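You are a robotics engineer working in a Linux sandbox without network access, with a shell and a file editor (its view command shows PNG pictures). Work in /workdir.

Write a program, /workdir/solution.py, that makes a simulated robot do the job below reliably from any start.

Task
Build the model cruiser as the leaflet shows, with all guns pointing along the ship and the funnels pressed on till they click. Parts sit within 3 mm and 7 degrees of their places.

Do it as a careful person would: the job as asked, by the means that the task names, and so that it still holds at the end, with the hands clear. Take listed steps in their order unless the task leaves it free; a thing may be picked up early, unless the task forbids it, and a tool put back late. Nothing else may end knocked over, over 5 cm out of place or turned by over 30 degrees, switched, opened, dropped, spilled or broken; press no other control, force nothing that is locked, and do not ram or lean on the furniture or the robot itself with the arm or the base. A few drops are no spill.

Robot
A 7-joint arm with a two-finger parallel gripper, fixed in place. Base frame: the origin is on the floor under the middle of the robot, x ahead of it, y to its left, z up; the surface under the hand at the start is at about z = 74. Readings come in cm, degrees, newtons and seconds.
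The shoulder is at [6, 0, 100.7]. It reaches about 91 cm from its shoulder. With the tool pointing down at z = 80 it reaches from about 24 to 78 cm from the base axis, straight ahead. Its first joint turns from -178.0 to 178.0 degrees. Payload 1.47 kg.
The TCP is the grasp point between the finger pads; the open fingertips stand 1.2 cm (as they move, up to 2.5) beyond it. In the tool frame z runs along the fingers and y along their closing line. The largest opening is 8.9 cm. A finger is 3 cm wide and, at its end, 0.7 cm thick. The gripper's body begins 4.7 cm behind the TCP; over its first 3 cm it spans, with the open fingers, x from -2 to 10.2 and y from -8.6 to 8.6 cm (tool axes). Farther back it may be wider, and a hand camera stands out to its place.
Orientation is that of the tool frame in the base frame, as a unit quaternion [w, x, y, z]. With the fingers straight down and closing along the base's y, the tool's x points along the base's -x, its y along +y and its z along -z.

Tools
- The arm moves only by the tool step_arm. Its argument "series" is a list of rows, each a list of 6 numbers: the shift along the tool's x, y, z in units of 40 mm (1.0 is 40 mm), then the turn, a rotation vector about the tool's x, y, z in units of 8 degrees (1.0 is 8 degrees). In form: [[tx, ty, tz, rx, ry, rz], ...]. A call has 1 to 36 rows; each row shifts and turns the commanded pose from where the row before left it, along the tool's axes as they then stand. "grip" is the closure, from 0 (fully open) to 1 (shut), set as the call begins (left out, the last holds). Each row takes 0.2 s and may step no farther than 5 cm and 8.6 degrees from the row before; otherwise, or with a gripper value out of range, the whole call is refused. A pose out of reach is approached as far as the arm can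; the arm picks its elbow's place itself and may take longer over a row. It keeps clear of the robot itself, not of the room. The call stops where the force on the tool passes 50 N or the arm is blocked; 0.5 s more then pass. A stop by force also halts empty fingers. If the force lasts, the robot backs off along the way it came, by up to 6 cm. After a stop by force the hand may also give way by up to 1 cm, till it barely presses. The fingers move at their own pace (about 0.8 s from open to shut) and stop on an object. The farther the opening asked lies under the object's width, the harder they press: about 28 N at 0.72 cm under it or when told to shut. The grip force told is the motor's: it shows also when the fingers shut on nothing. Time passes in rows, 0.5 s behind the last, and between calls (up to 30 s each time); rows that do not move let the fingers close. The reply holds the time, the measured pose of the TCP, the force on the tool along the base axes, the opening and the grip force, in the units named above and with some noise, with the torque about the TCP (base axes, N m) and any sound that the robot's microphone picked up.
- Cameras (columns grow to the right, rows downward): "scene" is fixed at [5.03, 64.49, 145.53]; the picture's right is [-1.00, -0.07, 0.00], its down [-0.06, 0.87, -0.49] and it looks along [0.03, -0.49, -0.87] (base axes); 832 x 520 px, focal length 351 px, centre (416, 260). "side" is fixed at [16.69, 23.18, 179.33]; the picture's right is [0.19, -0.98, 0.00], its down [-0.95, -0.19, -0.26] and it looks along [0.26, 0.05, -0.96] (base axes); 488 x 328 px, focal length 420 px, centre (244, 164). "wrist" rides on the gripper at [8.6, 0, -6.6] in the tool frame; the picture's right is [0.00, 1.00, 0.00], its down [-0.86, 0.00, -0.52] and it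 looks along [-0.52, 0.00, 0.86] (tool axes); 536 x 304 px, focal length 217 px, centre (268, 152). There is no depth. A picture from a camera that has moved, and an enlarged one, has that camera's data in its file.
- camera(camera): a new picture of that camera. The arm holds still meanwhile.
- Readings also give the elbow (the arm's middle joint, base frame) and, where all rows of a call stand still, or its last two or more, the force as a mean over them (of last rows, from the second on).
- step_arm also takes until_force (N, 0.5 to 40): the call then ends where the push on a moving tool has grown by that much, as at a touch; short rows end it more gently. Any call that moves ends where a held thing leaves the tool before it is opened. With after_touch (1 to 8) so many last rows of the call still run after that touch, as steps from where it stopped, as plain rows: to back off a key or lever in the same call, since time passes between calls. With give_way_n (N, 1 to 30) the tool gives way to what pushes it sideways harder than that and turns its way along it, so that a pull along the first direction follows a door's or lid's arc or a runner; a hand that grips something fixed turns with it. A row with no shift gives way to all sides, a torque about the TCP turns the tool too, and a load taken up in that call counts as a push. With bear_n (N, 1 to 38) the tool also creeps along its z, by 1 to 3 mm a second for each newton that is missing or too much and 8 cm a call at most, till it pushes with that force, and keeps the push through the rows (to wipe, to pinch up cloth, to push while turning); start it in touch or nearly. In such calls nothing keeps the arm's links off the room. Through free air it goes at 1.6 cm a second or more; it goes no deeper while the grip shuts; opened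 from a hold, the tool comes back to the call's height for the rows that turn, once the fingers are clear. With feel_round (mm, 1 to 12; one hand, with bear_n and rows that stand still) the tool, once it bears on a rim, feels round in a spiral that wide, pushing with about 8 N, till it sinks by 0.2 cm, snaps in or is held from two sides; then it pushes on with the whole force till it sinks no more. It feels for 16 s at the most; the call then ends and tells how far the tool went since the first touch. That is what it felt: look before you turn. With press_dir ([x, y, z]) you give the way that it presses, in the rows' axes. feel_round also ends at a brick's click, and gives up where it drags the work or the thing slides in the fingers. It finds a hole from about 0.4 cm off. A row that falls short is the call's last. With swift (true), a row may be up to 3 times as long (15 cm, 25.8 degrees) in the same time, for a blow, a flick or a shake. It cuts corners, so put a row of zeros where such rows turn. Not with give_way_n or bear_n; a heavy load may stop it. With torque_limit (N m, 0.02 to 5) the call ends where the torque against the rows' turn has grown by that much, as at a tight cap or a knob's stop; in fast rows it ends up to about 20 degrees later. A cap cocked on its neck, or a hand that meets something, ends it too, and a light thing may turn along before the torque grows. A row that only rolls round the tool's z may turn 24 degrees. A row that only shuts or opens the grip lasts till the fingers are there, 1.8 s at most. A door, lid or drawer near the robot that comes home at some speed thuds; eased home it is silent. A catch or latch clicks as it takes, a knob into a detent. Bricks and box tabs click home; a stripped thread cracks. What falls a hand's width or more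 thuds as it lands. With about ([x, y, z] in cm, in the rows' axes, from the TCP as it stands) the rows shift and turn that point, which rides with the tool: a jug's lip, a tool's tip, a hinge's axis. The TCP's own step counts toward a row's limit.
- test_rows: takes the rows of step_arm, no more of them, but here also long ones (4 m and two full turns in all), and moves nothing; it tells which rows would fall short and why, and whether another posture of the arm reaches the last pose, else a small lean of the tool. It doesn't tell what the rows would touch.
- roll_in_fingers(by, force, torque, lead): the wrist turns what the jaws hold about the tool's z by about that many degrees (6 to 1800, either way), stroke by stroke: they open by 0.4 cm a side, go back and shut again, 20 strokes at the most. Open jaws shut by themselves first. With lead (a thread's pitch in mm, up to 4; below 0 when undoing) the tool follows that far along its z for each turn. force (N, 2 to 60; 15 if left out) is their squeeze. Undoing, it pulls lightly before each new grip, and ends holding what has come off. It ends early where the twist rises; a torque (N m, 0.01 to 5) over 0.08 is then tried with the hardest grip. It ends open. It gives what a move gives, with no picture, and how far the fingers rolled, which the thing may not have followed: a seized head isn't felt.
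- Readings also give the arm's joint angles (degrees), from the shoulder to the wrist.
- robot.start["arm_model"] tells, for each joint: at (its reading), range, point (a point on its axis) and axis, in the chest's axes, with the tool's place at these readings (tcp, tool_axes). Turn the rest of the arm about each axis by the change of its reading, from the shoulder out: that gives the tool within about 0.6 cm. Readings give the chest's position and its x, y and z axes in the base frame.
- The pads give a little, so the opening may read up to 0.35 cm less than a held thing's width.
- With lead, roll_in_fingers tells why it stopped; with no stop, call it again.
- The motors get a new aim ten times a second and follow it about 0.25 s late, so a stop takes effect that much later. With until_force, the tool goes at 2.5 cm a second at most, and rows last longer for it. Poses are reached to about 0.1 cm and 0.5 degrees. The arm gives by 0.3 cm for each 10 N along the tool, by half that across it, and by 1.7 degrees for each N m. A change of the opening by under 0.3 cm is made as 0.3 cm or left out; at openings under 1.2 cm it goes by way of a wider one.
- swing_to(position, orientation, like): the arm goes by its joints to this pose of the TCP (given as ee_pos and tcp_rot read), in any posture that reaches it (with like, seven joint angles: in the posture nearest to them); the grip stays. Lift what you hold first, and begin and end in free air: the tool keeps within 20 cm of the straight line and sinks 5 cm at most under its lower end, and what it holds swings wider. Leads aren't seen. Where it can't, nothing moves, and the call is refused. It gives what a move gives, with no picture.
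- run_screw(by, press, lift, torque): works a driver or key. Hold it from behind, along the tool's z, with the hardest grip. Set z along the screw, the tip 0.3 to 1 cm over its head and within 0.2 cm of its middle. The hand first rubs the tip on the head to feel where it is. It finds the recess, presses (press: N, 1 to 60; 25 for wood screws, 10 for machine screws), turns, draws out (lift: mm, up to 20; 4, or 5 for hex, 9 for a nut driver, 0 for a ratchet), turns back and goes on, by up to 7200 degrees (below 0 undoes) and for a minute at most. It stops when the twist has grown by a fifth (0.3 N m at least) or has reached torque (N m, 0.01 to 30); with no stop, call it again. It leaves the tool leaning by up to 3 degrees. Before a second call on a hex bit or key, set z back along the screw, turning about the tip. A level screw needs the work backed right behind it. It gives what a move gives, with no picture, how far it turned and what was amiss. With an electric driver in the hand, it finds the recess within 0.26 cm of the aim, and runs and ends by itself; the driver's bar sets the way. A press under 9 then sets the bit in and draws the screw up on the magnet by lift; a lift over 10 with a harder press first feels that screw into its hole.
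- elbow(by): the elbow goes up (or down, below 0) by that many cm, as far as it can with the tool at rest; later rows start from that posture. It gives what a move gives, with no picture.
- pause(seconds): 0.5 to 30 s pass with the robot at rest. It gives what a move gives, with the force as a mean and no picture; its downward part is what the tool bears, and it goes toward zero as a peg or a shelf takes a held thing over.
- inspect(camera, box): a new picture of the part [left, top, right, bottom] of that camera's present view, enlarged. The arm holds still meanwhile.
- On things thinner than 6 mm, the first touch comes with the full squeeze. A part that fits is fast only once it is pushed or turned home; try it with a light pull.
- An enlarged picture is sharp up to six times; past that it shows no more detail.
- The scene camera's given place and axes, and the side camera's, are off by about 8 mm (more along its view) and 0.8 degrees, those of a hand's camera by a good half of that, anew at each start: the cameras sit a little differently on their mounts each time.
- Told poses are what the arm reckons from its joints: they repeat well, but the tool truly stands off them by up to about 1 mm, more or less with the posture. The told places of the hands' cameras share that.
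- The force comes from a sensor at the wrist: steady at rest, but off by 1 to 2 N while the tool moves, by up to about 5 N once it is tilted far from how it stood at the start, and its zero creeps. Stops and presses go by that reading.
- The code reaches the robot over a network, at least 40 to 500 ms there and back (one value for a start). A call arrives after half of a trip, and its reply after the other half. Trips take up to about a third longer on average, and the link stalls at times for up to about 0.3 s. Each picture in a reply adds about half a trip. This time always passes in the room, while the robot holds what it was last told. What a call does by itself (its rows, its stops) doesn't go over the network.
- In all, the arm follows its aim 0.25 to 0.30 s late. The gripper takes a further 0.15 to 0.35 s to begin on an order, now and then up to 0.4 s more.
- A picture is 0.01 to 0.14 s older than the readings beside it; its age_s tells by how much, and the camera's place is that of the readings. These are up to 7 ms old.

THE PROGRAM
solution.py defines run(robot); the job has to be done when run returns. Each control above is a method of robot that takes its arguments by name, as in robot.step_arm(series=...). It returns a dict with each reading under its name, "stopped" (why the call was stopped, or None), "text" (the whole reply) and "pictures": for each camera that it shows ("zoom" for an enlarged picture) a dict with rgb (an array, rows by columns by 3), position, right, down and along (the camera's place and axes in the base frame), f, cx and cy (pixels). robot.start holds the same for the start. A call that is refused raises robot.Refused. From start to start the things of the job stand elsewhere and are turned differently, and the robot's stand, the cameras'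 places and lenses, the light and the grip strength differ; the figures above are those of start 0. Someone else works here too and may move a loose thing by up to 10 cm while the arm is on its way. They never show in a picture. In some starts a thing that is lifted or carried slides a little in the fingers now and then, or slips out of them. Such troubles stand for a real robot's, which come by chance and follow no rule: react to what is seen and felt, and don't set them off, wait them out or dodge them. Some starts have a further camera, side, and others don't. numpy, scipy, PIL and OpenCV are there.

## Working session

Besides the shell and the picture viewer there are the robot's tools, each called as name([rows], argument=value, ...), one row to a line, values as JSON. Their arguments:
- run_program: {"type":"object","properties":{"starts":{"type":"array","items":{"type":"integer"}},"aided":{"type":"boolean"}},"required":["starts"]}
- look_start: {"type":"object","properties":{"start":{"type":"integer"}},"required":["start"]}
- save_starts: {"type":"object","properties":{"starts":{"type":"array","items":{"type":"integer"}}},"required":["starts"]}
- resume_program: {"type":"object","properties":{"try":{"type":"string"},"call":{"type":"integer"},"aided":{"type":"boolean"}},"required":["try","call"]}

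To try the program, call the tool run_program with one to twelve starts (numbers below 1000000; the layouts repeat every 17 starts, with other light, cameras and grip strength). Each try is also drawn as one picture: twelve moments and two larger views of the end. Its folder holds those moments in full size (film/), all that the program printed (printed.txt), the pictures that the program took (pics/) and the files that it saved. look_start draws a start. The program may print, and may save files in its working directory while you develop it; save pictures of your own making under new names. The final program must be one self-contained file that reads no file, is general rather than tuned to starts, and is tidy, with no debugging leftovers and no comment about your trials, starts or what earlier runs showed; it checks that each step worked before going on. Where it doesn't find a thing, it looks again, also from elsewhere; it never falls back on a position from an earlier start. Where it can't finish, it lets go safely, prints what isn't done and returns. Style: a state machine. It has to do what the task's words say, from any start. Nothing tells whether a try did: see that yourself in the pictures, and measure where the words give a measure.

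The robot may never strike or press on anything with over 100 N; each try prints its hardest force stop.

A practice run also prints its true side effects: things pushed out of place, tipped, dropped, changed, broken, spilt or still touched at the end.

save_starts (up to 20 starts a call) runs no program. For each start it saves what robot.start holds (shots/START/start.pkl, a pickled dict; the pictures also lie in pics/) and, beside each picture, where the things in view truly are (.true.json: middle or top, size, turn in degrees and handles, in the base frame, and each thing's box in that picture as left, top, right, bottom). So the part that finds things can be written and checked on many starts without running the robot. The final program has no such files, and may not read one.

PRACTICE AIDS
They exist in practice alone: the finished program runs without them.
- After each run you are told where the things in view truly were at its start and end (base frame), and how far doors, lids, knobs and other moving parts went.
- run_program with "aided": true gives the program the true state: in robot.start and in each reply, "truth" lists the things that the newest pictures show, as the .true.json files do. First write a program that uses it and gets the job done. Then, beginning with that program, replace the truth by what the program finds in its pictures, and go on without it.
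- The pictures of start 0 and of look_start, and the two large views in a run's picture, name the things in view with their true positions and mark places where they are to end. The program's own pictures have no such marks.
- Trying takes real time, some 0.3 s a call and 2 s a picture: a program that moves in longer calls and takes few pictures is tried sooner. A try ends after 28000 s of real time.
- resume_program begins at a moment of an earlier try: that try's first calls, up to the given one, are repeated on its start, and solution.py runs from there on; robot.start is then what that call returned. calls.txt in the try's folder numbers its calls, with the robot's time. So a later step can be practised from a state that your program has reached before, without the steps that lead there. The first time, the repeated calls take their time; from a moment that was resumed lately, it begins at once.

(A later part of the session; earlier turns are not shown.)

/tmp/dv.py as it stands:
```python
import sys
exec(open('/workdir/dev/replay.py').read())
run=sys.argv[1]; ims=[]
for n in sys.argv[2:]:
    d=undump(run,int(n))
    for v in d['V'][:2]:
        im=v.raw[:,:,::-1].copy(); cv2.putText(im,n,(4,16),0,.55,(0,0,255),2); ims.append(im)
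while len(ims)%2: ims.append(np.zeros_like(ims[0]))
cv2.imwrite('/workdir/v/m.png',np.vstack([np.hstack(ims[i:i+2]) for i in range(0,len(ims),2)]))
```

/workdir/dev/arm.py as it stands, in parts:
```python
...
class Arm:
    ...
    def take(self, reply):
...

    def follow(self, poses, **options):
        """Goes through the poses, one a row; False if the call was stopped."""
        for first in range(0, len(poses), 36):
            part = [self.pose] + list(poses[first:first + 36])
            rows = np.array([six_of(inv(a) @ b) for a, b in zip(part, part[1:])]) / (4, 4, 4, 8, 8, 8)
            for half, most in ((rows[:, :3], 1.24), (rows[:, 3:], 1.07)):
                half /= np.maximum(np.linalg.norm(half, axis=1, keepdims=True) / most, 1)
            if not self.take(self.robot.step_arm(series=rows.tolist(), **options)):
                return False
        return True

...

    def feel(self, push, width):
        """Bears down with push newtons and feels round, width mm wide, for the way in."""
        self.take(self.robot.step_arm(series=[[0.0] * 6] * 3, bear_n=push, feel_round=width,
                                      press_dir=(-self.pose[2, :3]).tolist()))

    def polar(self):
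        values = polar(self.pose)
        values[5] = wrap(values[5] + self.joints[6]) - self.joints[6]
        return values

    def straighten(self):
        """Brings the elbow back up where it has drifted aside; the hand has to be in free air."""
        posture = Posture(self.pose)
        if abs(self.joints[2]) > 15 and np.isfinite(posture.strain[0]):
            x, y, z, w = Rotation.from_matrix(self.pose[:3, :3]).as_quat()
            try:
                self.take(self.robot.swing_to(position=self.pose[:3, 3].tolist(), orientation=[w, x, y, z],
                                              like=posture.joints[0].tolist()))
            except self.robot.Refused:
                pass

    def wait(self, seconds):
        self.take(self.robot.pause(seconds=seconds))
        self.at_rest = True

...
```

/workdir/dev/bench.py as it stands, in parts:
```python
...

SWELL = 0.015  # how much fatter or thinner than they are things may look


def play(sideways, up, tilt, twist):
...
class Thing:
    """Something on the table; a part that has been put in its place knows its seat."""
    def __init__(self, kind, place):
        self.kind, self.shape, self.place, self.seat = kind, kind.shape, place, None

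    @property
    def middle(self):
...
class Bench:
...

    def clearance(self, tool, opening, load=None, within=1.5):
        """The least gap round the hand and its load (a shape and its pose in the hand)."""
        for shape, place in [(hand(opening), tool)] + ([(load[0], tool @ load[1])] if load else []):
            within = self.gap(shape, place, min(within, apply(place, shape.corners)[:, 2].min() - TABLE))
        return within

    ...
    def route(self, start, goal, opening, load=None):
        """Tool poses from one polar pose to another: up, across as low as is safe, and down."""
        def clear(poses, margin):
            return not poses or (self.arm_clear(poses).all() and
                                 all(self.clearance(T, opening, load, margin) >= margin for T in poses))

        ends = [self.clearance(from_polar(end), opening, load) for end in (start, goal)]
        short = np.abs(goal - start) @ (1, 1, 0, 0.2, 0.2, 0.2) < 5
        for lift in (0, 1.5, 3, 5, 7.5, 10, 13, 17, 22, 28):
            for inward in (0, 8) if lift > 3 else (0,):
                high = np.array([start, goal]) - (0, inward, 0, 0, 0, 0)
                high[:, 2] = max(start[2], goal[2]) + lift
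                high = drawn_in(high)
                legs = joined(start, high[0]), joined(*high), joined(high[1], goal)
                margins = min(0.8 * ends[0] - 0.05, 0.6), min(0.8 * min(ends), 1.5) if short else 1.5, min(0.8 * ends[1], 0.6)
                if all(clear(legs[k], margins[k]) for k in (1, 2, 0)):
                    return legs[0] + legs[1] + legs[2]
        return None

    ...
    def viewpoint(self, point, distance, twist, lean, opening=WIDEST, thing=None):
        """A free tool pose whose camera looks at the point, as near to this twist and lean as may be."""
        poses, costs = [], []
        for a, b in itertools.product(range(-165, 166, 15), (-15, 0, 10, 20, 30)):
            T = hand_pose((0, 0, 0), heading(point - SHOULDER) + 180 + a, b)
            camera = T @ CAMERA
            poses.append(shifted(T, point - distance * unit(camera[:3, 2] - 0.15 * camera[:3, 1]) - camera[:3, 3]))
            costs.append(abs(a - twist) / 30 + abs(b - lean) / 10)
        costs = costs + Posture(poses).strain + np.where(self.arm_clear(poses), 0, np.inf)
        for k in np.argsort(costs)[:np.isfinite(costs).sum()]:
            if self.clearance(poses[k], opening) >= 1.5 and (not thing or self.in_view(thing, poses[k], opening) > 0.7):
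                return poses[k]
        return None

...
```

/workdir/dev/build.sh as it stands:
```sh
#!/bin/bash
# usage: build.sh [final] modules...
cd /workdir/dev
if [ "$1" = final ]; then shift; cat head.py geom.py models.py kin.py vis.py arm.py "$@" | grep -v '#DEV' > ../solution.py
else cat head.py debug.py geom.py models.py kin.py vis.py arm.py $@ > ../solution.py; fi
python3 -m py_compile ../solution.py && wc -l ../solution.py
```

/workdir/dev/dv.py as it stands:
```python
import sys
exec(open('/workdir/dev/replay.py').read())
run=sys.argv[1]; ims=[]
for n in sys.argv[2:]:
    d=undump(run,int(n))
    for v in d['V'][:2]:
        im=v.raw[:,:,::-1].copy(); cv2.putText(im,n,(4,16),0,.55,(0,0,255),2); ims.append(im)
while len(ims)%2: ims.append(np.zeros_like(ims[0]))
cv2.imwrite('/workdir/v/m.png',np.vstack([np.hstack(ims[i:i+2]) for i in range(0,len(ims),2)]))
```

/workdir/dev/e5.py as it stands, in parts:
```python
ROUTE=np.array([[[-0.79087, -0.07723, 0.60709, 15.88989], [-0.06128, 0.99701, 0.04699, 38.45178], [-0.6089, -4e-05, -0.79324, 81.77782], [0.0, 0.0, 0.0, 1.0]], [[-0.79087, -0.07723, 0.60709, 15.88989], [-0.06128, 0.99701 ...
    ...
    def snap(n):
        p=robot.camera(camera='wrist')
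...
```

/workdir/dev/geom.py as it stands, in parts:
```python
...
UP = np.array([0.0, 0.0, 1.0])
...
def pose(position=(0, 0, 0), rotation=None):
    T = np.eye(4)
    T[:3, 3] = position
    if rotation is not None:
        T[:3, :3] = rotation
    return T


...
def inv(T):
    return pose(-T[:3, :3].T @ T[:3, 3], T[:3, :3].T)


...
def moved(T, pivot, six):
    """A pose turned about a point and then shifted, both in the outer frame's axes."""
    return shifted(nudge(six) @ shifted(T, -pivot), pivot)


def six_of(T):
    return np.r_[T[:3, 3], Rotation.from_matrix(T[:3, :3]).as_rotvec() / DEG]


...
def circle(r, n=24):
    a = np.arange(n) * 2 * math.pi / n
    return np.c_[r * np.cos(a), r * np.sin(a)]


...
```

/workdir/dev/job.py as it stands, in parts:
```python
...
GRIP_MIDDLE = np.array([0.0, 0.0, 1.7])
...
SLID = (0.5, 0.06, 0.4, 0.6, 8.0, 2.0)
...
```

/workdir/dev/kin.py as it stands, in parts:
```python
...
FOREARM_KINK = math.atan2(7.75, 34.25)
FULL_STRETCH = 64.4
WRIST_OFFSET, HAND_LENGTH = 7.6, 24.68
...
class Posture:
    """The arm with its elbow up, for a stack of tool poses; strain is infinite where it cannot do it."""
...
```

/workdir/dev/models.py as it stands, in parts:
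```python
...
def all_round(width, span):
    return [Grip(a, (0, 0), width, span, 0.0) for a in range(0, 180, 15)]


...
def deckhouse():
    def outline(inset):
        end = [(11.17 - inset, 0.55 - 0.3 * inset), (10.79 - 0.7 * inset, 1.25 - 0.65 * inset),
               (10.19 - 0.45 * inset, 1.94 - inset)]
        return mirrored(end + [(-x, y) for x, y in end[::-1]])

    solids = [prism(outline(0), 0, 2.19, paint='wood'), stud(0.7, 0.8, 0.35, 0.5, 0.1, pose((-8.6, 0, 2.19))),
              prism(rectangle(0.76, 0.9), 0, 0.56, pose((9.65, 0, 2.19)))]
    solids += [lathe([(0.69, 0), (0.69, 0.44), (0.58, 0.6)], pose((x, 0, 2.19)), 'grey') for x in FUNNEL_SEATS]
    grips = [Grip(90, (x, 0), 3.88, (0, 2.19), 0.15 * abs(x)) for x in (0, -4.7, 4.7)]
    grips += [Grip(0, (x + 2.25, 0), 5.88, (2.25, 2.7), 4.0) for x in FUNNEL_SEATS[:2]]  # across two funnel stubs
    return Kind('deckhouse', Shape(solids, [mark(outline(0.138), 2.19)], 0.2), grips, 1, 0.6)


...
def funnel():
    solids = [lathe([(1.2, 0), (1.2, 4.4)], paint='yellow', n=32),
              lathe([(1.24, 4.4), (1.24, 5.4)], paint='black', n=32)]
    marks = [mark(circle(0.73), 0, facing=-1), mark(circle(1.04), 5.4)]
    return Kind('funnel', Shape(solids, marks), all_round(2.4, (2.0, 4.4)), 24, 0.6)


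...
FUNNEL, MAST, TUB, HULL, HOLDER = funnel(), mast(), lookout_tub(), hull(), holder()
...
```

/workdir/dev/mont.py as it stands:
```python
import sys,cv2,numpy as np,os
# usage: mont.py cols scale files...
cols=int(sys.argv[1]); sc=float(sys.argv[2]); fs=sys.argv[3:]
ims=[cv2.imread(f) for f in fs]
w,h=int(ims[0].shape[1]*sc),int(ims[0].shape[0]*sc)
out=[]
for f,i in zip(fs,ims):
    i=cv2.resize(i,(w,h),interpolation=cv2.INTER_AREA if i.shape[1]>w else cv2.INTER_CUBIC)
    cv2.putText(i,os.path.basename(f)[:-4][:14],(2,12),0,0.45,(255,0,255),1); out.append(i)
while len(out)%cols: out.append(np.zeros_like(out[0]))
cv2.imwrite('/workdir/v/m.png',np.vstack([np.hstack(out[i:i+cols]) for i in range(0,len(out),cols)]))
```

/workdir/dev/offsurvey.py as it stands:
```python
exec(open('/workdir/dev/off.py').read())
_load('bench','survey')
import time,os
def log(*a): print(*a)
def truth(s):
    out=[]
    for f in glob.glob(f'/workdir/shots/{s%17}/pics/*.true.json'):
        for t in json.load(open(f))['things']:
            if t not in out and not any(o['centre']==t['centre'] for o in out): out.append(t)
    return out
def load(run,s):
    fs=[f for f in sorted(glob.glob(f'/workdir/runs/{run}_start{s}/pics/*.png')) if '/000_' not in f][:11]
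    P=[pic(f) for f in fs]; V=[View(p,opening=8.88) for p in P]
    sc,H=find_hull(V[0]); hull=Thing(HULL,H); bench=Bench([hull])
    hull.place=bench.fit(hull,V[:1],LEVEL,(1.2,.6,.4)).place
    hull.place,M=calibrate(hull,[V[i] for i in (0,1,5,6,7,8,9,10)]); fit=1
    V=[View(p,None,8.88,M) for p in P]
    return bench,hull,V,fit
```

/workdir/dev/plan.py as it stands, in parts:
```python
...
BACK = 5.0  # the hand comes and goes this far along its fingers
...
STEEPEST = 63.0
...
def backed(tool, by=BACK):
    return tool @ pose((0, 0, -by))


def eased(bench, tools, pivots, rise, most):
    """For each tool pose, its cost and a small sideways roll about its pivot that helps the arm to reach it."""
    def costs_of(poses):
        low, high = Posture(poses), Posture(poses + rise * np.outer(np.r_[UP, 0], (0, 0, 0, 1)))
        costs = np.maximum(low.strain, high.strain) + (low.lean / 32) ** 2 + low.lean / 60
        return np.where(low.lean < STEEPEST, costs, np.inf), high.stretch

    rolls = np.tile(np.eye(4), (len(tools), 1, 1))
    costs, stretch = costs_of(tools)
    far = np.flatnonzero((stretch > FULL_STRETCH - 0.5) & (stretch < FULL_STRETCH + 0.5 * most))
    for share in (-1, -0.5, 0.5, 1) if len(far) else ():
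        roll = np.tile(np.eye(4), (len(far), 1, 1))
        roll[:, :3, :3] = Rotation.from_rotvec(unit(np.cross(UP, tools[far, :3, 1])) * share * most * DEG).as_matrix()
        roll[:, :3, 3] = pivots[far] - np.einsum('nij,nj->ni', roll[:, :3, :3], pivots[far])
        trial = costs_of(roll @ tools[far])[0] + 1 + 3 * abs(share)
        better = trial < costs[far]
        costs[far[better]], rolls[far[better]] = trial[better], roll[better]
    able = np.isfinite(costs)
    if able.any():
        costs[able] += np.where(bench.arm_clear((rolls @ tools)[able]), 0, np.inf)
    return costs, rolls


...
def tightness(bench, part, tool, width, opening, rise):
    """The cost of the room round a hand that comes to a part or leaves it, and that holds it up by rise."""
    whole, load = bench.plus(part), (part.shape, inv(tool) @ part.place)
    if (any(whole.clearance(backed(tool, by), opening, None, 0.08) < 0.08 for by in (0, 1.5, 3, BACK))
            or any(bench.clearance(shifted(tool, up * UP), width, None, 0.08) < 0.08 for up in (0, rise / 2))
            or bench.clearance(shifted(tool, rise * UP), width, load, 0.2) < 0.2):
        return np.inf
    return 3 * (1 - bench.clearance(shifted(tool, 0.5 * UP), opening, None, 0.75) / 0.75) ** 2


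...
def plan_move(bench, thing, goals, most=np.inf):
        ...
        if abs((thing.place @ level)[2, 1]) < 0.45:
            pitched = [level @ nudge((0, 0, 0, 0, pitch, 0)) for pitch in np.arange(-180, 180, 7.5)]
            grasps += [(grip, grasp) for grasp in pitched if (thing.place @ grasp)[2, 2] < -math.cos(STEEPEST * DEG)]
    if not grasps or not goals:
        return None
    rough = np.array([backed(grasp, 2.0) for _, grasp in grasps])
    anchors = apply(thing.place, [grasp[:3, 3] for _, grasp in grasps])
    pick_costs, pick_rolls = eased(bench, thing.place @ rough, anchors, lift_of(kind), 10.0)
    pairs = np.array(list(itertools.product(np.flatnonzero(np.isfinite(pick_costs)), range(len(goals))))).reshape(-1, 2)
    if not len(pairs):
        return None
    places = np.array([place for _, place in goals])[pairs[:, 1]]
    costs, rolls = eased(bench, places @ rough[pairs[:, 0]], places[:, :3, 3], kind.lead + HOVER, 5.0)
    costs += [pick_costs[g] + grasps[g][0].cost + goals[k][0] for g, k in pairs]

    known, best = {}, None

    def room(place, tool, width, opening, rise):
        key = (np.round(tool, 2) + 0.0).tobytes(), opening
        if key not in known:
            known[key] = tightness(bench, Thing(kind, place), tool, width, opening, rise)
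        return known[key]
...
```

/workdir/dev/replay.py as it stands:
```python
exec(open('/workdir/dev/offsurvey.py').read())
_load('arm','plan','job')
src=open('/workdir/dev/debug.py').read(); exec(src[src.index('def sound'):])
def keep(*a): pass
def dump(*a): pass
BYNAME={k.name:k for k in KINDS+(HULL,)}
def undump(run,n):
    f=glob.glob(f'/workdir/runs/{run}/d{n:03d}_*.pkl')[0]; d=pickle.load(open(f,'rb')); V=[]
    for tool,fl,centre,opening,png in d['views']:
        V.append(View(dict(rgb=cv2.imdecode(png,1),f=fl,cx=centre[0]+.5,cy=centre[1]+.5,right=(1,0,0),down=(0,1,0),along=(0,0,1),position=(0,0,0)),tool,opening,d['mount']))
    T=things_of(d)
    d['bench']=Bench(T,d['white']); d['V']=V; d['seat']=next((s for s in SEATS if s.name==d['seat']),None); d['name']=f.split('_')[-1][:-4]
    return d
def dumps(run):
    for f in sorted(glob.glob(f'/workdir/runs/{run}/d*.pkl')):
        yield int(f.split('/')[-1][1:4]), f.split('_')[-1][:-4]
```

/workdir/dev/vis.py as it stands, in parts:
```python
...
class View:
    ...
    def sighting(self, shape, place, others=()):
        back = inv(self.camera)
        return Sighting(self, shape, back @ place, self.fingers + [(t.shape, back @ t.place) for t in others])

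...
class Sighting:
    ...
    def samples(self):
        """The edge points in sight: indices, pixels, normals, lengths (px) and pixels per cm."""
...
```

View /workdir/v/m.png

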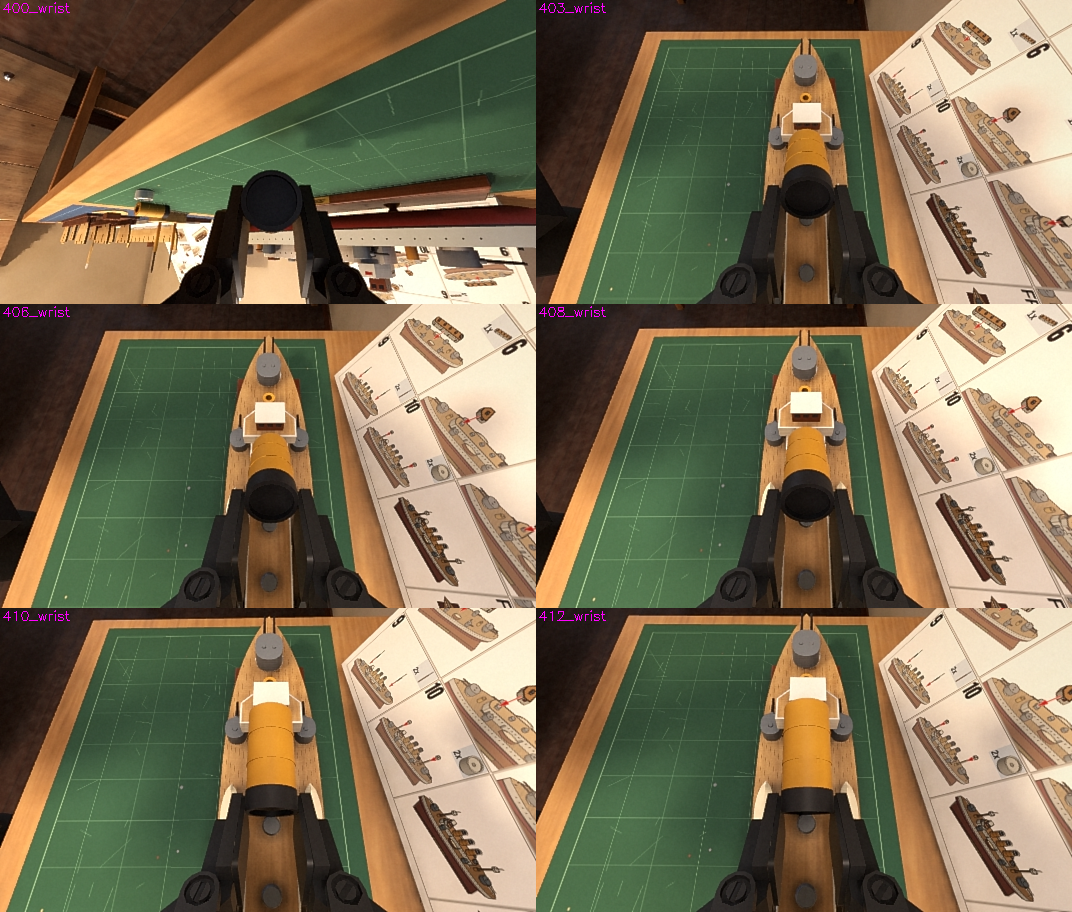

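```bash
cd /workdir; python3 - <<'E'
s=open('dev/e5.py').read()
s=s[:s.index('    snap(0)')]+'''    for a,b in ((0,7),(7,14),(14,22),(22,31)):
        arm.follow(list(ROUTE[a:b])); snap(1)
'''
open('dev/e5.py','w').write(s)
E
dev/build.sh bench.py survey.py plan.py job.py e5.py
```

```text
1913 ../solution.py
```

resume_program(try="021_start26", call=354)

```text
start 26: the program ran to its end; ended at 609 s after 8 calls; force stops 0; side effects: cr funnel0 is still touched; picture: runs/023_start26/film.png
truly, at the start (base frame, cm): cruiser hull middle [44.2, 48.8, 78.3], turned -45.0 degrees; small turret middle [37.6, 67.4, 74.7], turned -44.0 degrees; small turret middle [14.4, 56.0, 74.7], turned 27.0 degrees; small turret middle [29.5, 32.5, 74.7], turned 133.0 degrees; small turret middle [28.8, 39.6, 74.7], turned -48.0 degrees; twin turret middle [6.8, 50.5, 74.8], turned 4.0 degrees; lifeboat middle [20.5, 51.7, 74.7], turned 98.0 degrees; twin turret middle [52.1, 11.5, 74.8], turned -140.0 degrees; lifeboat middle [68.2, 41.2, 74.7], turned -12.0 degrees; deckhouse middle [36.9, 41.8, 75.4], turned -47.0 degrees; bridge middle [14.9, 47.6, 75.0], turned -145.0 degrees; wheelhouse middle [41.8, 21.3, 74.9], turned 5.0 degrees; mast middle [58.1, 17.4, 80.5], turned -67.0 degrees; lookout tub middle [36.1, 23.3, 74.6], turned 92.0 degrees; mast middle [62.5, 19.3, 80.5], turned -67.0 degrees; lookout tub middle [23.8, 68.8, 74.6], turned 108.0 degrees
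truly, at the end (base frame, cm): cruiser hull middle [44.2, 48.8, 78.3], turned -45.0 degrees; small turret middle [53.0, 44.8, 81.7], turned 135.0 degrees; small turret middle [35.5, 52.9, 81.7], turned -45.0 degrees; small turret middle [48.3, 40.1, 81.7], turned 135.0 degrees; small turret middle [40.2, 57.6, 81.7], turned -45.0 degrees; twin turret middle [30.6, 62.4, 82.2], turned -46.0 degrees; lifeboat middle [41.8, 46.4, 81.7], turned 135.0 degrees; twin turret middle [57.9, 35.2, 82.2], turned 135.0 degrees; lifeboat middle [46.6, 51.2, 81.7], turned 135.0 degrees; deckhouse middle [44.2, 48.8, 82.4], turned -45.0 degrees; bridge middle [38.1, 55.1, 84.2], turned -45.0 degrees; wheelhouse middle [38.2, 55.0, 85.7], turned 135.0 degrees; mast middle [58.1, 17.4, 80.5], turned -67.0 degrees; lookout tub middle [36.1, 23.3, 74.6], turned 92.0 degrees; mast middle [62.5, 19.3, 80.5], turned -67.0 degrees; lookout tub middle [23.8, 68.8, 74.6], turned 108.0 degrees
```

```bash
cd /workdir; cut -c1-200 runs/023_start26/log.txt; python3 dev/mont.py 2 1 $(ls runs/023_start26/pics/*wrist.png | grep -v 000_)
```

```text
   0.5    . [15.97 38.54 80.63] w 2.44 21.9 F [ 0.  -0.5  0.3] j [ 54.   8.  36. 143. -62.  48. -43.]  
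   0.5    . [15.88 38.38 94.67] w 2.44 22.3 F [-0.3 -0.3  0.2] j [ 57. -16.  35. 141. -35.  55. -73.]  
   0.6    . [22.9  42.57 94.71] w 2.44 0.3 F [ 0.  -0.3  0.6] j [ 52.  -8.  20. 131. -13.  47. -90.]  
   0.6    . [33.81 45.99 94.68] w 2.44 22.0 F [-0.2 -0.2  0.5] j [  41.   11.   11.  110.   23.   57. -113.]  
   0.6    . [46.26 46.73 94.63] w 2.44 21.9 F [-0.3  0.1  0.7] j [  26.   38.    8.   78.   47.   82. -117.]  
```

View /workdir/v/m.png

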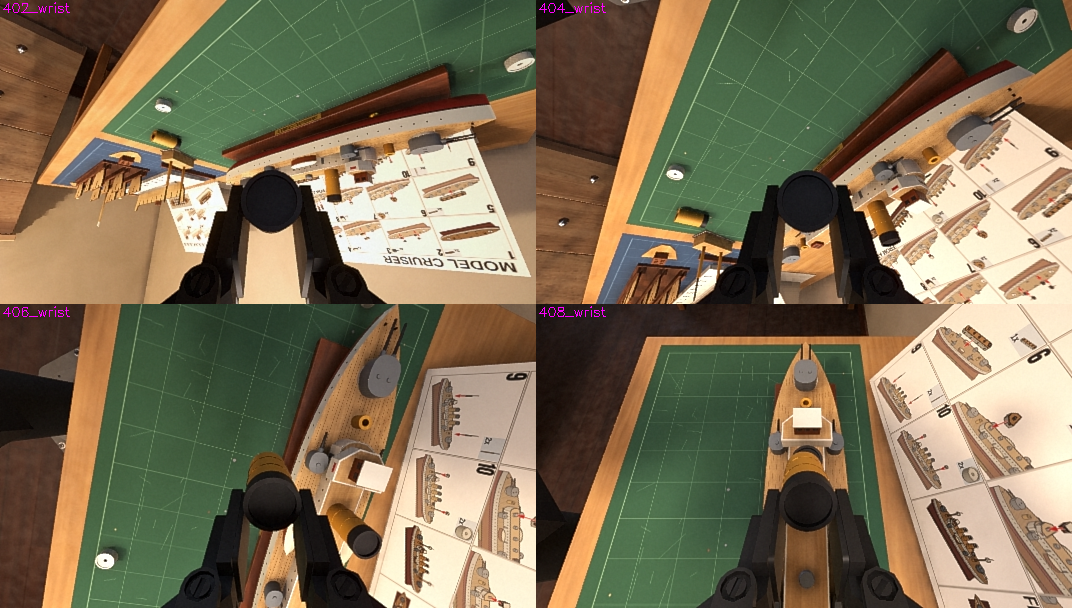

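```bash
cd /workdir
W=170 dev/lg 021_start1 'PLAN|DOWN|PRESS|DROPPED|NO|SLID|WRONG|GIVEN|MISSED|SEARCHED|FOUND' | head -70; ls runs/021_start1/c*
```

```text
=== /workdir/runs/021_start1
PLAN small turret cost 3.5 w 2.1/3.8 lean 15 15 str 51.1 62.5 tw 46 131 tilt 0.0 pad [ 0.4 -0.   3.1] at [25.51 50.3  74.85] True
DOWN 0.061 [-0.3 -0.4  0.4] True 
PLAN small turret cost 8.1 w 4.3/6.0 lean 30 30 str 45.0 62.6 tw 121 34 tilt 0.0 pad [-1.1  1.1  3. ] at [15.93 52.3  74.84] True
DOWN 0.038 [ 0.  -1.   2.3] False 
PLAN small turret cost 1.8 w 1.9/3.6 lean 0 0 str 59.2 63.2 tw -24 99 tilt 0.0 pad [0.  0.  2.8] at [66.99 29.45 74.81] True
DOWN 0.027 [-0.6 -0.9  3.9] False 
PLAN small turret cost 8.9 w 4.3/6.0 lean 15 15 str 63.9 62.3 tw -44 10 tilt 0.0 pad [ 0.1 -1.1  3.1] at [70.35 42.5  74.8 ] True
DOWN 0.023 [-1.5 -2.3  3.3] False 
PLAN lifeboat cost 2.4 w 1.6/3.3 lean 8 8 str 46.4 64.1 tw -66 102 tilt 0.0 pad [0.5 0.  2.9] at [39.24 41.43 74.77] True
DOWN -0.051 [-2.7  0.5  2.9] False 
PLAN lifeboat cost 5.8 w 5.3/7.0 lean 23 23 str 50.0 62.8 tw -143 20 tilt 0.0 pad [-1.4 -0.   2.6] at [30.07 45.53 74.87] True
NOT THERE [ -6.98  14.34   8.06 -22.33   6.64 163.11] [[  54.     31.96    0.     97.99   18.1    66.82 -141.62]] t: 257.6
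NOT THERE [-0.59  1.49 -0.05 -0.33  4.17 -0.56] [[58.42 31.41  0.   61.98  0.   86.62 68.31]] t: 260.1
PLAN lifeboat cost 5.8 w 5.3/7.0 lean 23 23 str 50.0 62.8 tw -143 20 tilt 0.0 pad [-1.4 -0.   2.6] at [30.07 45.53 74.87] True
NOT THERE [  -5.65    7.6    22.88   26.14   -1.64 -177.05] [[  54.     31.96    0.     97.99   18.1    66.82 -141.62]] t: 262.3
NOT THERE [-0.57  0.63  0.08 -0.9   5.46  0.11] [[58.66 31.42  0.   61.95  0.   86.64 51.89]] t: 263.3
PLAN lifeboat cost 5.8 w 5.3/7.0 lean 23 23 str 50.0 62.8 tw -143 20 tilt 0.0 pad [-1.4 -0.   2.6] at [30.07 45.53 74.87] True
NOT THERE [  -6.24    5.61   23.06   22.44    2.16 -163.81] [[  54.     31.96    0.     97.99   18.1    66.82 -141.62]] t: 265.6
NOT THERE [-0.4   0.36  0.22 -1.19  5.26 -0.13] [[58.75 31.43  0.   61.91  0.   86.68 38.09]] t: 266.8
PLAN lifeboat cost 5.8 w 5.3/7.0 lean 23 23 str 50.0 62.8 tw -143 20 tilt 0.0 pad [-1.4 -0.   2.6] at [30.07 45.53 74.87] True
NOT THERE [  -6.73    3.67   23.27   20.46    5.82 -150.96] [[  54.     31.96    0.     97.99   18.1    66.82 -141.62]] t: 269.0
NOT THERE [-0.29  0.17  0.16 -1.69  4.76 -0.03] [[58.92 31.15  0.   62.11  0.   86.76 25.02]] t: 270.2
PLAN lifeboat cost 5.8 w 5.3/7.0 lean 23 23 str 50.0 62.8 tw -143 20 tilt 0.0 pad [-1.4 -0.   2.6] at [30.07 45.53 74.87] True
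NOT THERE [  -7.      1.92   23.58   18.66    8.35 -137.69] [[  54.     31.96    0.     97.99   18.1    66.82 -141.62]] t: 271.7
NOT THERE [-0.29  0.09  0.17 -2.68  4.96 -0.15] [[59.06 30.45  0.   62.68  0.   86.89 11.68]] t: 272.9
PLAN lifeboat cost 5.8 w 5.3/7.0 lean 23 23 str 50.0 62.8 tw -143 20 tilt 0.0 pad [-1.4 -0.   2.6] at [30.07 45.53 74.87] True
NOT THERE [  -7.09    0.72   23.81   17.36    9.71 -127.99] [[  54.     31.96    0.     97.99   18.1    66.82 -141.62]] t: 274.1
NOT THERE [-0.28  0.05  0.16 -3.18  4.4   0.41] [[59.12 30.17  0.   62.69 -0.   87.15  1.94]] t: 275.3
PLAN lifeboat cost 5.8 w 5.3/7.0 lean 23 23 str 50.0 62.8 tw -143 20 tilt 0.0 pad [-1.4 -0.   2.6] at [30.07 45.53 74.87] True
NOT THERE [  -6.74   -0.53   24.01   15.82   11.47 -118.23] [[  54.     31.96    0.     97.99   18.1    66.82 -141.62]] t: 276.6
NOT THERE [-0.32  0.01  0.26 -3.71  3.73 -0.06] [[59.23 29.6   0.   63.27 -0.   87.14 -7.9 ]] t: 277.8
PLAN lifeboat cost 5.8 w 5.3/7.0 lean 23 23 str 50.0 62.8 tw -143 20 tilt 0.0 pad [-1.4 -0.   2.6] at [30.07 45.53 74.87] True
NOT THERE [  -6.23   -1.26   24.35   13.96   12.4  -109.03] [[  54.     31.96    0.     97.99   18.1    66.82 -141.62]] t: 279.0
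NOT THERE [-0.35 -0.12  0.16 -4.18  3.27 -0.07] [[ 59.4   29.11   0.    63.47   0.    87.44 -17.09]] t: 280.2
PLAN lifeboat cost 5.8 w 5.3/7.0 lean 23 23 str 50.0 62.8 tw -143 20 tilt 0.0 pad [-1.4 -0.   2.6] at [30.07 45.53 74.87] True
NOT THERE [  -5.8    -2.11   24.62   12.66   13.33 -100.08] [[  54.     31.96    0.     97.99   18.1    66.82 -141.62]] t: 281.5
NOT THERE [-0.27 -0.2   0.22 -4.53  2.53  0.  ] [[ 59.49  28.77   0.    63.5   -0.    87.73 -26.05]] t: 282.7
GIVEN UP starboard lifeboat
PLAN twin turret cost 9.3 w 3.3/5.0 lean 37 38 str 51.8 63.4 tw -95 -63 tilt 0.0 pad [-1.7  0.   2.8] at [16.04 68.46 74.95] True
NOT THERE [ 10.66 -17.3   25.63   3.55  37.88 -25.65] [[ 77.54  34.02   0.   105.14  68.08  21.21 -94.29]] t: 283.6
NOT THERE [-0.27 -0.04  0.1  -3.74  2.    0.08] [[ 59.75  30.69   0.    60.02  -0.    89.29 -26.2 ]] t: 284.8
PLAN twin turret cost 9.3 w 3.3/5.0 lean 37 38 str 51.8 63.4 tw -95 -63 tilt 0.0 pad [-1.7  0.   2.8] at [16.04 68.46 74.95] True
NOT THERE [ 10.09 -17.49  25.55   4.45  37.71 -24.74] [[ 77.54  34.02   0.   105.14  68.08  21.21 -94.29]] t: 285.7
PLAN twin turret cost 9.3 w 3.3/5.0 lean 37 38 str 51.8 63.4 tw -95 -63 tilt 0.0 pad [-1.7  0.   2.8] at [16.04 68.46 74.95] True
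DOWN 0.109 [-1.9 -2.   4.1] False 
PLAN twin turret cost 4.5 w 3.3/5.0 lean 15 15 str 54.1 63.1 tw 109 75 tilt 0.0 pad [-0.4 -0.   3.1] at [53.28 37.35 74.93] True
DOWN 0.058 [0.6 0.  1.1] True 
PLAN deckhouse cost 6.2 w 5.9/7.6 lean 15 15 str 50.2 62.0 tw -3 15 tilt 0.0 pad [-1.8 -3.3  4.3] at [42.05 51.82 75.48] True
DOWN -0.036 [-0.8 -2.1  2.3] False 
PLAN bridge cost 2.4 w 3.5/5.2 lean 22 23 str 55.8 62.6 tw 100 29 tilt 0.0 pad [-1.3  0.2  2.9] at [10.91 64.62 75.06] True
SLID bridge [-0.19 -0.    0.37  0.05  3.37 -0.25]
DOWN -0.044 [-0.4 -0.8  1.4] False 
PLAN wheelhouse cost 2.7 w 2.1/3.8 lean 23 23 str 56.8 62.5 tw -27 -151 tilt 0.0 pad [1.1 0.  3. ] at [21.97 53.82 74.89] True
DOWN -0.041 [-0.1 -1.1  2. ] False 
PLAN funnel cost 6.0 w 2.4/4.1 lean 37 53 str 52.9 60.6 tw -26 -104 tilt 0.0 pad [-2.1  0.   4.1] at [33.74 37.82 75.23] True
DOWN 0.158 [-1.6 -1.6  1.3] True 
PRESS -0.024 [-6.1 -8.5 20.7] False snap heard: snap
PLAN funnel cost 6.1 w 2.4/4.1 lean 37 53 str 37.2 60.5 tw -45 -106 tilt 0.0 pad [-2.1  0.   4.1] at [41.17 30.11 75.25] True
DOWN 0.139 [-1.9 -1.2  1.5] True 
PRESS 0.029 [-3.  -1.4  1.7] True snap heard: snap
PLAN funnel cost 6.0 w 2.4/4.1 lean 0 0 str 59.7 43.7 tw 7 -98 tilt 90.0 pad [-3.2  0.   2.4] at [29.37 62.57 75.35] False
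DOWN -0.024 [-0.3 -0.2  0.5] True 
PLAN funnel cost 6.0 w 2.4/4.1 lean 45 45 str 46.3 61.0 tw 139 79 tilt 0.0 pad [1.7 0.  4.4] at [38.06 40.04 75.24] True
DOWN 0.11 [-0.9 -2.4  0.9] True 
PRESS -0.036 [-1.7 -3.   2.5] True snap heard: snap
PLAN mast cost 2.7 w 0.7/2.4 lean 22 23 str 55.9 63.2 tw -111 -8 tilt 0.0 pad [-2.7 -0.   8.2] at [59.85 31.23 80.56] True
DOWN 0.009 [-0.3 -0.7  1.1] True 
PLAN mast cost 1.0 w 0.7/2.4 lean 14 15 str 56.6 60.3 tw -72 25 tilt 0.0 pad [-1.8  0.   8.5] at [63.24 34.61 80.56] True
DOWN 0.053 [-0.3 -1.2  2.8] False 
runs/021_start1/c0035.pkl
runs/021_start1/c0063.pkl
runs/021_start1/c0085.pkl
runs/021_start1/c0109.pkl
runs/021_start1/c0132.pkl
runs/021_start1/c0156.pkl
runs/021_start1/c0159.pkl
runs/021_start1/c0162.pkl
runs/021_start1/c0165.pkl
runs/021_start1/c0168.pkl
runs/021_start1/c0170.pkl
runs/021_start1/c0172.pkl
runs/021_start1/c0174.pkl
runs/021_start1/c0176.pkl
runs/021_start1/c0178.pkl
runs/021_start1/c0180.pkl
runs/021_start1/c0183.pkl
runs/021_start1/c0206.pkl
runs/021_start1/c0228.pkl
runs/021_start1/c0252.pkl
runs/021_start1/c0277.pkl
runs/021_start1/c0300.pkl
runs/021_start1/c0326.pkl
runs/021_start1/c0349.pkl
runs/021_start1/c0365.pkl
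runs/021_start1/c0388.pkl
runs/021_start1/c0414.pkl
runs/021_start1/c0438.pkl
runs/021_start1/c0485.pkl
runs/021_start1/c0516.pkl
runs/021_start1/calls.txt
```

```bash
cd /workdir; n=$(grep -n "PLAN lifeboat cost 5.8" runs/021_start1/log.txt | head -1 | cut -d: -f1); sed -n "$((n-14)),$((n+70))p" runs/021_start1/log.txt | cut -c1-330 | grep -v -E "^(chest|moment|gripper|tcp_rot|ee_pos|wrist_f)"; grep -h -o "stopped[^;]*;" runs/02[01]*/log.txt | sed 's/row [0-9]*/row N/' | sort | uniq -c
```

```text
  17.1 STATE LOWER port lifeboat 150
  17.1    . [43.82 61.38 84.01] w 1.56 23.4 F [-2.7  0.5  2.9] j [ 61.  67. -13.  35.  17.  78. 100.]  
  17.1 DOWN -0.051 [-2.7  0.5  2.9] False 
  17.1 STATE RELEASE port lifeboat 151
  17.1    . [43.87 61.24 83.73] w 2.4 0.0 F [-0.2 -0.1 -0.5] j [ 61.  67. -13.  36.  17.  78. 100.]  
  17.1    . [44.06 60.81 88.78] w 2.4 0.1 F [-0.2 -0.2 -0.5] j [ 58.  70.  -7.  20.  12.  89. 103.]  
  17.1 STATE CHECK port lifeboat 153
  17.1    . [44.06 60.8  88.74] w 2.4 0.1 F [-0.3 -0.2 -0.3] j [ 58.  70.  -7.  20.  12.  89. 103.]  
  17.1    dump 15
  17.5 SHIP 0.869 [ 0.03 -0.01 -0.01 -0.19  0.09 -0.02  0.01]
  17.6 BASE 0.928 [-0.02  0.02 -0.   -0.03  0.01 -0.04 -0.  ]
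  17.7 CHECK port lifeboat True 0.934 [ 0.02 -0.   -0.03  0.23 -0.19 -0.04  0.01] [0.03 0.3 ]
  17.7    kept 20
  17.7 STATE CHOOSE port lifeboat 156
  17.7 PLAN lifeboat cost 5.8 w 5.3/7.0 lean 23 23 str 50.0 62.8 tw -143 20 tilt 0.0 pad [-1.4 -0.   2.6] at [30.07 45.53 74.87] True
  17.7 STATE APPROACH starboard lifeboat 156
  17.8    . [42.   58.44 88.88] w 2.4 0.1 F [-0.2 -0.2 -0.4] j [ 55.  83.  -5.  -4.  12. 103.  67.]  out of reach, approached as far as the arm can: row 10 (row 10: joint 4 at its end (1 is at the shoulder); short by 0.5 cm and 3.0 degrees)
  17.8    . [41.9  58.39 88.92] w 2.4 0.1 F [ 0.1 -0.3 -0.3] j [ 56.  82.  -5.  -3.  12. 103.  67.]  out of reach, approached as far as the arm can: row 1 (row 1: joint 4 at its end (1 is at the shoulder); short by 4.9 cm and 8.0 degrees)
  17.8 NOT THERE [ -6.98  14.34   8.06 -22.33   6.64 163.11] [[  54.     31.96    0.     97.99   18.1    66.82 -141.62]] t: 257.6
joint angles: [55.5, 81.9, -5.4, -2.9, 12.3, 103.2, 67.2]
elbow: [23.29, 24.2, 99.59]
out of reach, approached as far as the arm can: row 1 (row 1: joint 4 at its end (1 is at the shoulder); short by 4.9 cm and 8.0 degrees)
joints allow a turn about the tool's z of: [100.0, -240.0]
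  17.8    . [ 39.32  54.18 103.92] w 2.4 0.0 F [-0.3 -0.1 -0.2] j [ 56.  68.  -6.  -4.  11. 117.  69.]  out of reach, approached as far as the arm can: row 9 (row 9: joint 4 at its end (1 is at the shoulder); short by 0.6 cm and 1.0 degrees)
  17.8 NOT THERE [-0.59  1.49 -0.05 -0.33  4.17 -0.56] [[58.42 31.41  0.   61.98  0.   86.62 68.31]] t: 260.1
joint angles: [56.1, 68.1, -6.2, -4.0, 10.9, 117.2, 69.0]
elbow: [22.69, 23.89, 106.8]
out of reach, approached as far as the arm can: row 9 (row 9: joint 4 at its end (1 is at the shoulder); short by 0.6 cm and 1.0 degrees)
joints allow a turn about the tool's z of: [100.0, -240.0]
  17.8 STATE CHOOSE starboard lifeboat 159
  17.8 PLAN lifeboat cost 5.8 w 5.3/7.0 lean 23 23 str 50.0 62.8 tw -143 20 tilt 0.0 pad [-1.4 -0.   2.6] at [30.07 45.53 74.87] True
  17.8 STATE APPROACH starboard lifeboat 159
  17.9    . [ 38.68  53.66 104.11] w 2.4 0.1 F [-0.3  0.2 -0.1] j [ 56.  68.  -5.  -4.  11. 119.  52.]  out of reach, approached as far as the arm can: row 4 (row 4: joint 4 at its end (1 is at the shoulder); short by 0.4 cm and 3.0 degrees)
  17.9    . [ 38.69  53.68 104.01] w 2.4 0.0 F [-0.6 -0.3 -0.6] j [ 56.  68.  -5.  -4.  11. 119.  52.]  out of reach, approached as far as the arm can: row 1 (row 1: joint 4 at its end (1 is at the shoulder); short by 4.9 cm and 8.0 degrees)
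  17.9 NOT THERE [  -5.65    7.6    22.88   26.14   -1.64 -177.05] [[  54.     31.96    0.     97.99   18.1    66.82 -141.62]] t: 262.3
joint angles: [55.8, 67.9, -5.3, -4.1, 11.4, 118.9, 52.1]
elbow: [22.79, 23.79, 106.91]
out of reach, approached as far as the arm can: row 1 (row 1: joint 4 at its end (1 is at the shoulder); short by 4.9 cm and 8.0 degrees)
joints allow a turn about the tool's z of: [120.0, -220.0]
  17.9    . [ 38.74  53.65 104.05] w 2.4 0.1 F [-0.1 -0.2 -0.3] j [ 56.  68.  -6.  -4.  11. 119.  52.]  out of reach, approached as far as the arm can: row 1 (row 1: joint 4 at its end (1 is at the shoulder); short by 0.4 cm and 2.0 degrees)
  17.9 NOT THERE [-0.57  0.63  0.08 -0.9   5.46  0.11] [[58.66 31.42  0.   61.95  0.   86.64 51.89]] t: 263.3
joint angles: [56.0, 67.7, -5.6, -3.8, 11.1, 118.8, 52.0]
elbow: [22.71, 23.8, 106.98]
out of reach, approached as far as the arm can: row 1 (row 1: joint 4 at its end (1 is at the shoulder); short by 0.4 cm and 2.0 degrees)
joints allow a turn about the tool's z of: [120.0, -220.0]
  17.9 STATE CHOOSE starboard lifeboat 162
  17.9 PLAN lifeboat cost 5.8 w 5.3/7.0 lean 23 23 str 50.0 62.8 tw -143 20 tilt 0.0 pad [-1.4 -0.   2.6] at [30.07 45.53 74.87] True
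  17.9 STATE APPROACH starboard lifeboat 162
  17.9    . [ 38.3   53.26 104.14] w 2.4 0.1 F [-0.2 -0.2 -0.3] j [ 56.  68.  -5.  -4.  12. 120.  39.]  out of reach, approached as far as the arm can: row 4 (row 4: joint 4 at its end (1 is at the shoulder); short by 0.6 cm and 7.0 degrees)
  17.9    . [ 38.31  53.24 104.03] w 2.4 0.1 F [-0.1 -0.1  0. ] j [ 56.  68.  -5.  -4.  12. 120.  38.]  out of reach, approached as far as the arm can: row 1 (row 1: joint 4 at its end (1 is at the shoulder); short by 4.9 cm and 8.0 degrees)
  17.9 NOT THERE [  -6.24    5.61   23.06   22.44    2.16 -163.81] [[  54.     31.96    0.     97.99   18.1    66.82 -141.62]] t: 265.6
     42 stopped in row N: the force on the tool changed by as much as was asked;
      1 stopped in row N: the held thing left the tool;
```

```bash
cd /workdir
cat > /tmp/t2.py <<'E'
exec(open('/workdir/dev/replay.py').read())
import sys
def wide(bench,kind,gripped,views):
    tool=views[0].tool
    def fit_from(start,vs,reaches,fitter=Fit):
        part=Thing(kind,tool@moved(gripped,GRIP_MIDDLE,start))
        fit=bench.fit(part,vs,SLID,reaches,fitter,tool@pose(GRIP_MIDDLE)); fit.start=np.array(start,float); return fit
    starts=[(x,0,z,0,a,0) for a in range(-90,91,15) for x in (-.9,0,.9) for z in (-.6,.3,1.2)]
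    F=[fit_from(s,views[1:],(.6,.35,.2)) for s in starts]
    return sorted(F,key=lambda f:-f.score)
ims=[]
for n in (39,40,41):
    d=undump('021_start26',n); t=time.time()
    if n==39: g=undump('021_start26',37)['load']['gripped']
    F=wide(d['bench'],FUNNEL,g,d['V']); print(n,time.time()-t)
    for f in F[:6]: print('  %.2f %.2f %.1f'%(f.score,f.match,f.length),(f.start+f.values[:6]).round(2))
    v=d['V'][1]; im=v.raw[:,:,::-1].copy()
    for u,w in v.sighting(FUNNEL.shape,F[0].place).samples()[1]: cv2.circle(im,(int(u),int(w)),1,(255,0,255),-1)
    ims.append(im)
cv2.imwrite('/workdir/v/m.png',np.vstack(ims))
E
python3 /tmp/t2.py
```

```text
39 2.0616397857666016
  0.74 0.82 25.3 [ 1.5   0.01  1.81  0.11 82.04 -0.19]
  0.43 0.48 20.5 [ 1.61 -0.01  1.39  0.17 58.62 -0.12]
  0.42 0.47 23.6 [ 1.25 -0.02  0.47 -0.15 59.45 -0.25]
  0.41 0.46 21.0 [ 1.27 -0.02  1.31  0.15 58.45 -0.04]
  0.41 0.45 20.5 [ 1.84 -0.02  1.49  0.16 57.    0.  ]
  0.41 0.48 17.3 [  0.51  -0.05   0.73  -0.13 100.36   2.63]
40 1.8919963836669922
  0.53 0.83 23.4 [ 0.74  0.02  0.36  0.55 68.6  -0.68]
  0.53 0.82 23.4 [ 0.56  0.02  0.28  0.49 68.86 -0.92]
  0.53 0.82 23.4 [ 0.65  0.03  0.18  0.42 68.92 -0.85]
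  0.52 0.81 23.4 [ 0.38  0.01  0.18  0.45 69.14 -1.18]
  0.44 0.70 24.2 [ 0.23 -0.    0.91  0.15 74.52 -0.88]
  0.44 0.70 24.4 [ 0.53 -0.01  0.96  0.1  74.58 -0.82]
41 1.8496689796447754
  0.77 0.82 23.7 [ 0.17  0.02 -0.13 -0.24 47.36  0.35]
  0.76 0.81 23.6 [ 0.32  0.02  0.11 -0.26 47.34 -0.11]
  0.76 0.81 23.7 [ 0.08  0.03 -0.16 -0.21 47.3  -0.37]
  0.76 0.81 23.7 [ 0.15  0.02 -0.12 -0.25 47.32  0.33]
  0.75 0.80 22.3 [ 0.01  0.02 -0.36 -0.25 47.39  0.59]
  0.74 0.79 23.8 [ 0.14  0.03 -0.15 -0.23 47.3   0.05]
```

View /workdir/v/m.png

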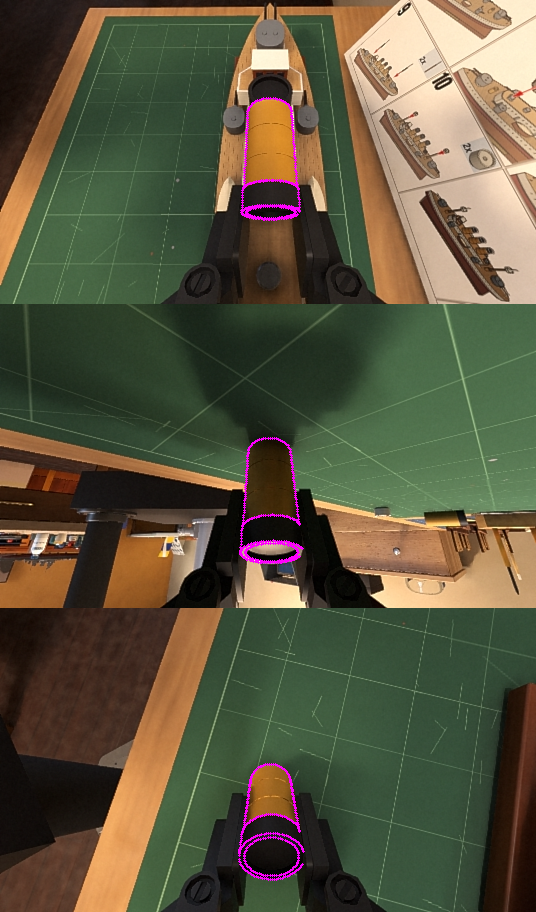

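```bash
cd /workdir; cp -r dev /tmp/dev_ctx5_start; python3 - <<'E'
import re
def sub(f,a,b,cnt=1):
    s=open('dev/'+f).read()
    assert a in s,(f,a)
    open('dev/'+f,'w').write(s.replace(a,b,cnt))
sub('kin.py','FULL_STRETCH = 64.4','FULL_STRETCH = 64.2')
sub('models.py',"all_round(2.4, (2.0, 4.4))","all_round(2.4, (1.8, 4.0))")
sub('models.py',"(0, 2.19), 0.15 * abs(x))","(0, 2.19), abs(x))")
# arm
sub('arm.py','''        """Goes through the poses, one a row; False if the call was stopped."""
        for first in range(0, len(poses), 36):
            part''','''        """Goes through the poses, one a row; False if the arm was stopped on the way."""
        for first in range(0, len(poses), 36):
            if first and not self.is_at(poses[first - 1]):
                return False
            part''')
sub('arm.py','''    def follow(self''','''    def is_at(self, goal):
        off = six_of(inv(self.pose) @ goal)
        return np.linalg.norm(off[:3]) < 0.6 and np.linalg.norm(off[3:]) < 3

    def follow(self''')
s=open('dev/arm.py').read()
a=s.index('    def feel('); b=s.index('    def polar(')
s=s[:a]+s[b:]
a=s.index('    def straighten('); b=s.index('    def wait(')
s=s[:a]+'''    def out_of_posture(self, by):
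        """Whether the elbow has drifted aside by so many degrees, or is about to bend the wrong way."""
        return abs(self.joints[2]) > by or self.joints[3] < 28

    def straighten(self):
        """Brings the elbow back up where it is out of posture; the hand has to be in free air."""
        posture = Posture(self.pose)
        if self.out_of_posture(15) and np.isfinite(posture.strain[0]):
            x, y, z, w = Rotation.from_matrix(self.pose[:3, :3]).as_quat()
            try:
                self.take(self.robot.swing_to(position=self.pose[:3, 3].tolist(), orientation=[w, x, y, z],
                                              like=posture.joints[0].tolist()))
            except self.robot.Refused:
                pass

'''+s[b:]
open('dev/arm.py','w').write(s)
# bench
sub('bench.py',"SWELL = 0.015  # how much fatter or thinner than they are things may look\n","SWELL = 0.015  # how much fatter or thinner than they are things may look\nROOM, SWING = 1.5, 2.4  # kept round the hand on its way: empty, and with a part that may slide in it\n")
sub('bench.py',"        self.kind, self.shape, self.place, self.seat = kind, kind.shape, place, None\n","        self.kind, self.shape, self.place, self.seat = kind, kind.shape, place, None\n        self.shunned = []  # the hand's orientations on it that have not worked\n")
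sub('bench.py',"def clearance(self, tool, opening, load=None, within=1.5):","def clearance(self, tool, opening, load=None, within=ROOM):")
sub('bench.py','''        for lift in (0, 1.5, 3, 5, 7.5, 10, 13, 17, 22, 28):
            for inward''','''        rooms = [min(0.8 * min(ends), ROOM)] if short else [SWING, ROOM] if load else [ROOM]
        for room, lift in itertools.product(rooms, (0, 1.5, 3, 5, 7.5, 10, 13, 17, 22, 28)):
            for inward''')
sub('bench.py',"min(0.8 * min(ends), 1.5) if short else 1.5, min","room, min")
sub('bench.py',"self.clearance(poses[k], opening) >= 1.5 and","self.clearance(poses[k], opening) >= ROOM and")
# plan
sub('plan.py','''        low, high = Posture(poses), Posture(poses + rise * np.outer(np.r_[UP, 0], (0, 0, 0, 1)))
        costs = np.maximum(low.strain, high.strain) + (low.lean / 32) ** 2 + low.lean / 60
        return np.where(low.lean < STEEPEST, costs, np.inf), high.stretch
''','''        arm = Posture(comings_and_goings(poses, rise))
        lean = arm.lean[:len(poses)]
        costs = arm.strain.reshape(3, -1).max(0) + (lean / 32) ** 2 + lean / 60
        return np.where(lean < STEEPEST, costs, np.inf), arm.stretch.reshape(3, -1).max(0)
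''')
sub('plan.py','''def eased(''','''def comings_and_goings(tools, rise):
    """Tool poses as they are, then raised, then backed off."""
    return np.array([tools, pose(rise * UP) @ tools, backed(tools)])


def eased(''')
sub('plan.py','''    if (any(whole.clearance(backed(tool, by), opening, None, 0.08) < 0.08 for by in (0, 1.5, 3, BACK))''','''    if (not np.isfinite(Posture(comings_and_goings(tool, rise)).strain).all()
            or any(whole.clearance(backed(tool, by), opening, None, 0.08) < 0.08 for by in (0, 1.5, 3, BACK))''')
sub('plan.py','''    pairs = np.array(list(''','''    pick_costs += [grip.cost + 1.5 * sum(np.abs(grasp[:3, :3] - other).max() < 0.3 for other in thing.shunned)
                   for grip, grasp in grasps]
    pairs = np.array(list(''')
sub('plan.py',"pick_costs[g] + grasps[g][0].cost + goals[k][0]","pick_costs[g] + goals[k][0]")
E
grep -n "def backed" -A3 dev/plan.py
```

```text
17:def backed(tool, by=BACK):
18-    return tool @ pose((0, 0, -by))
19-
20-
```

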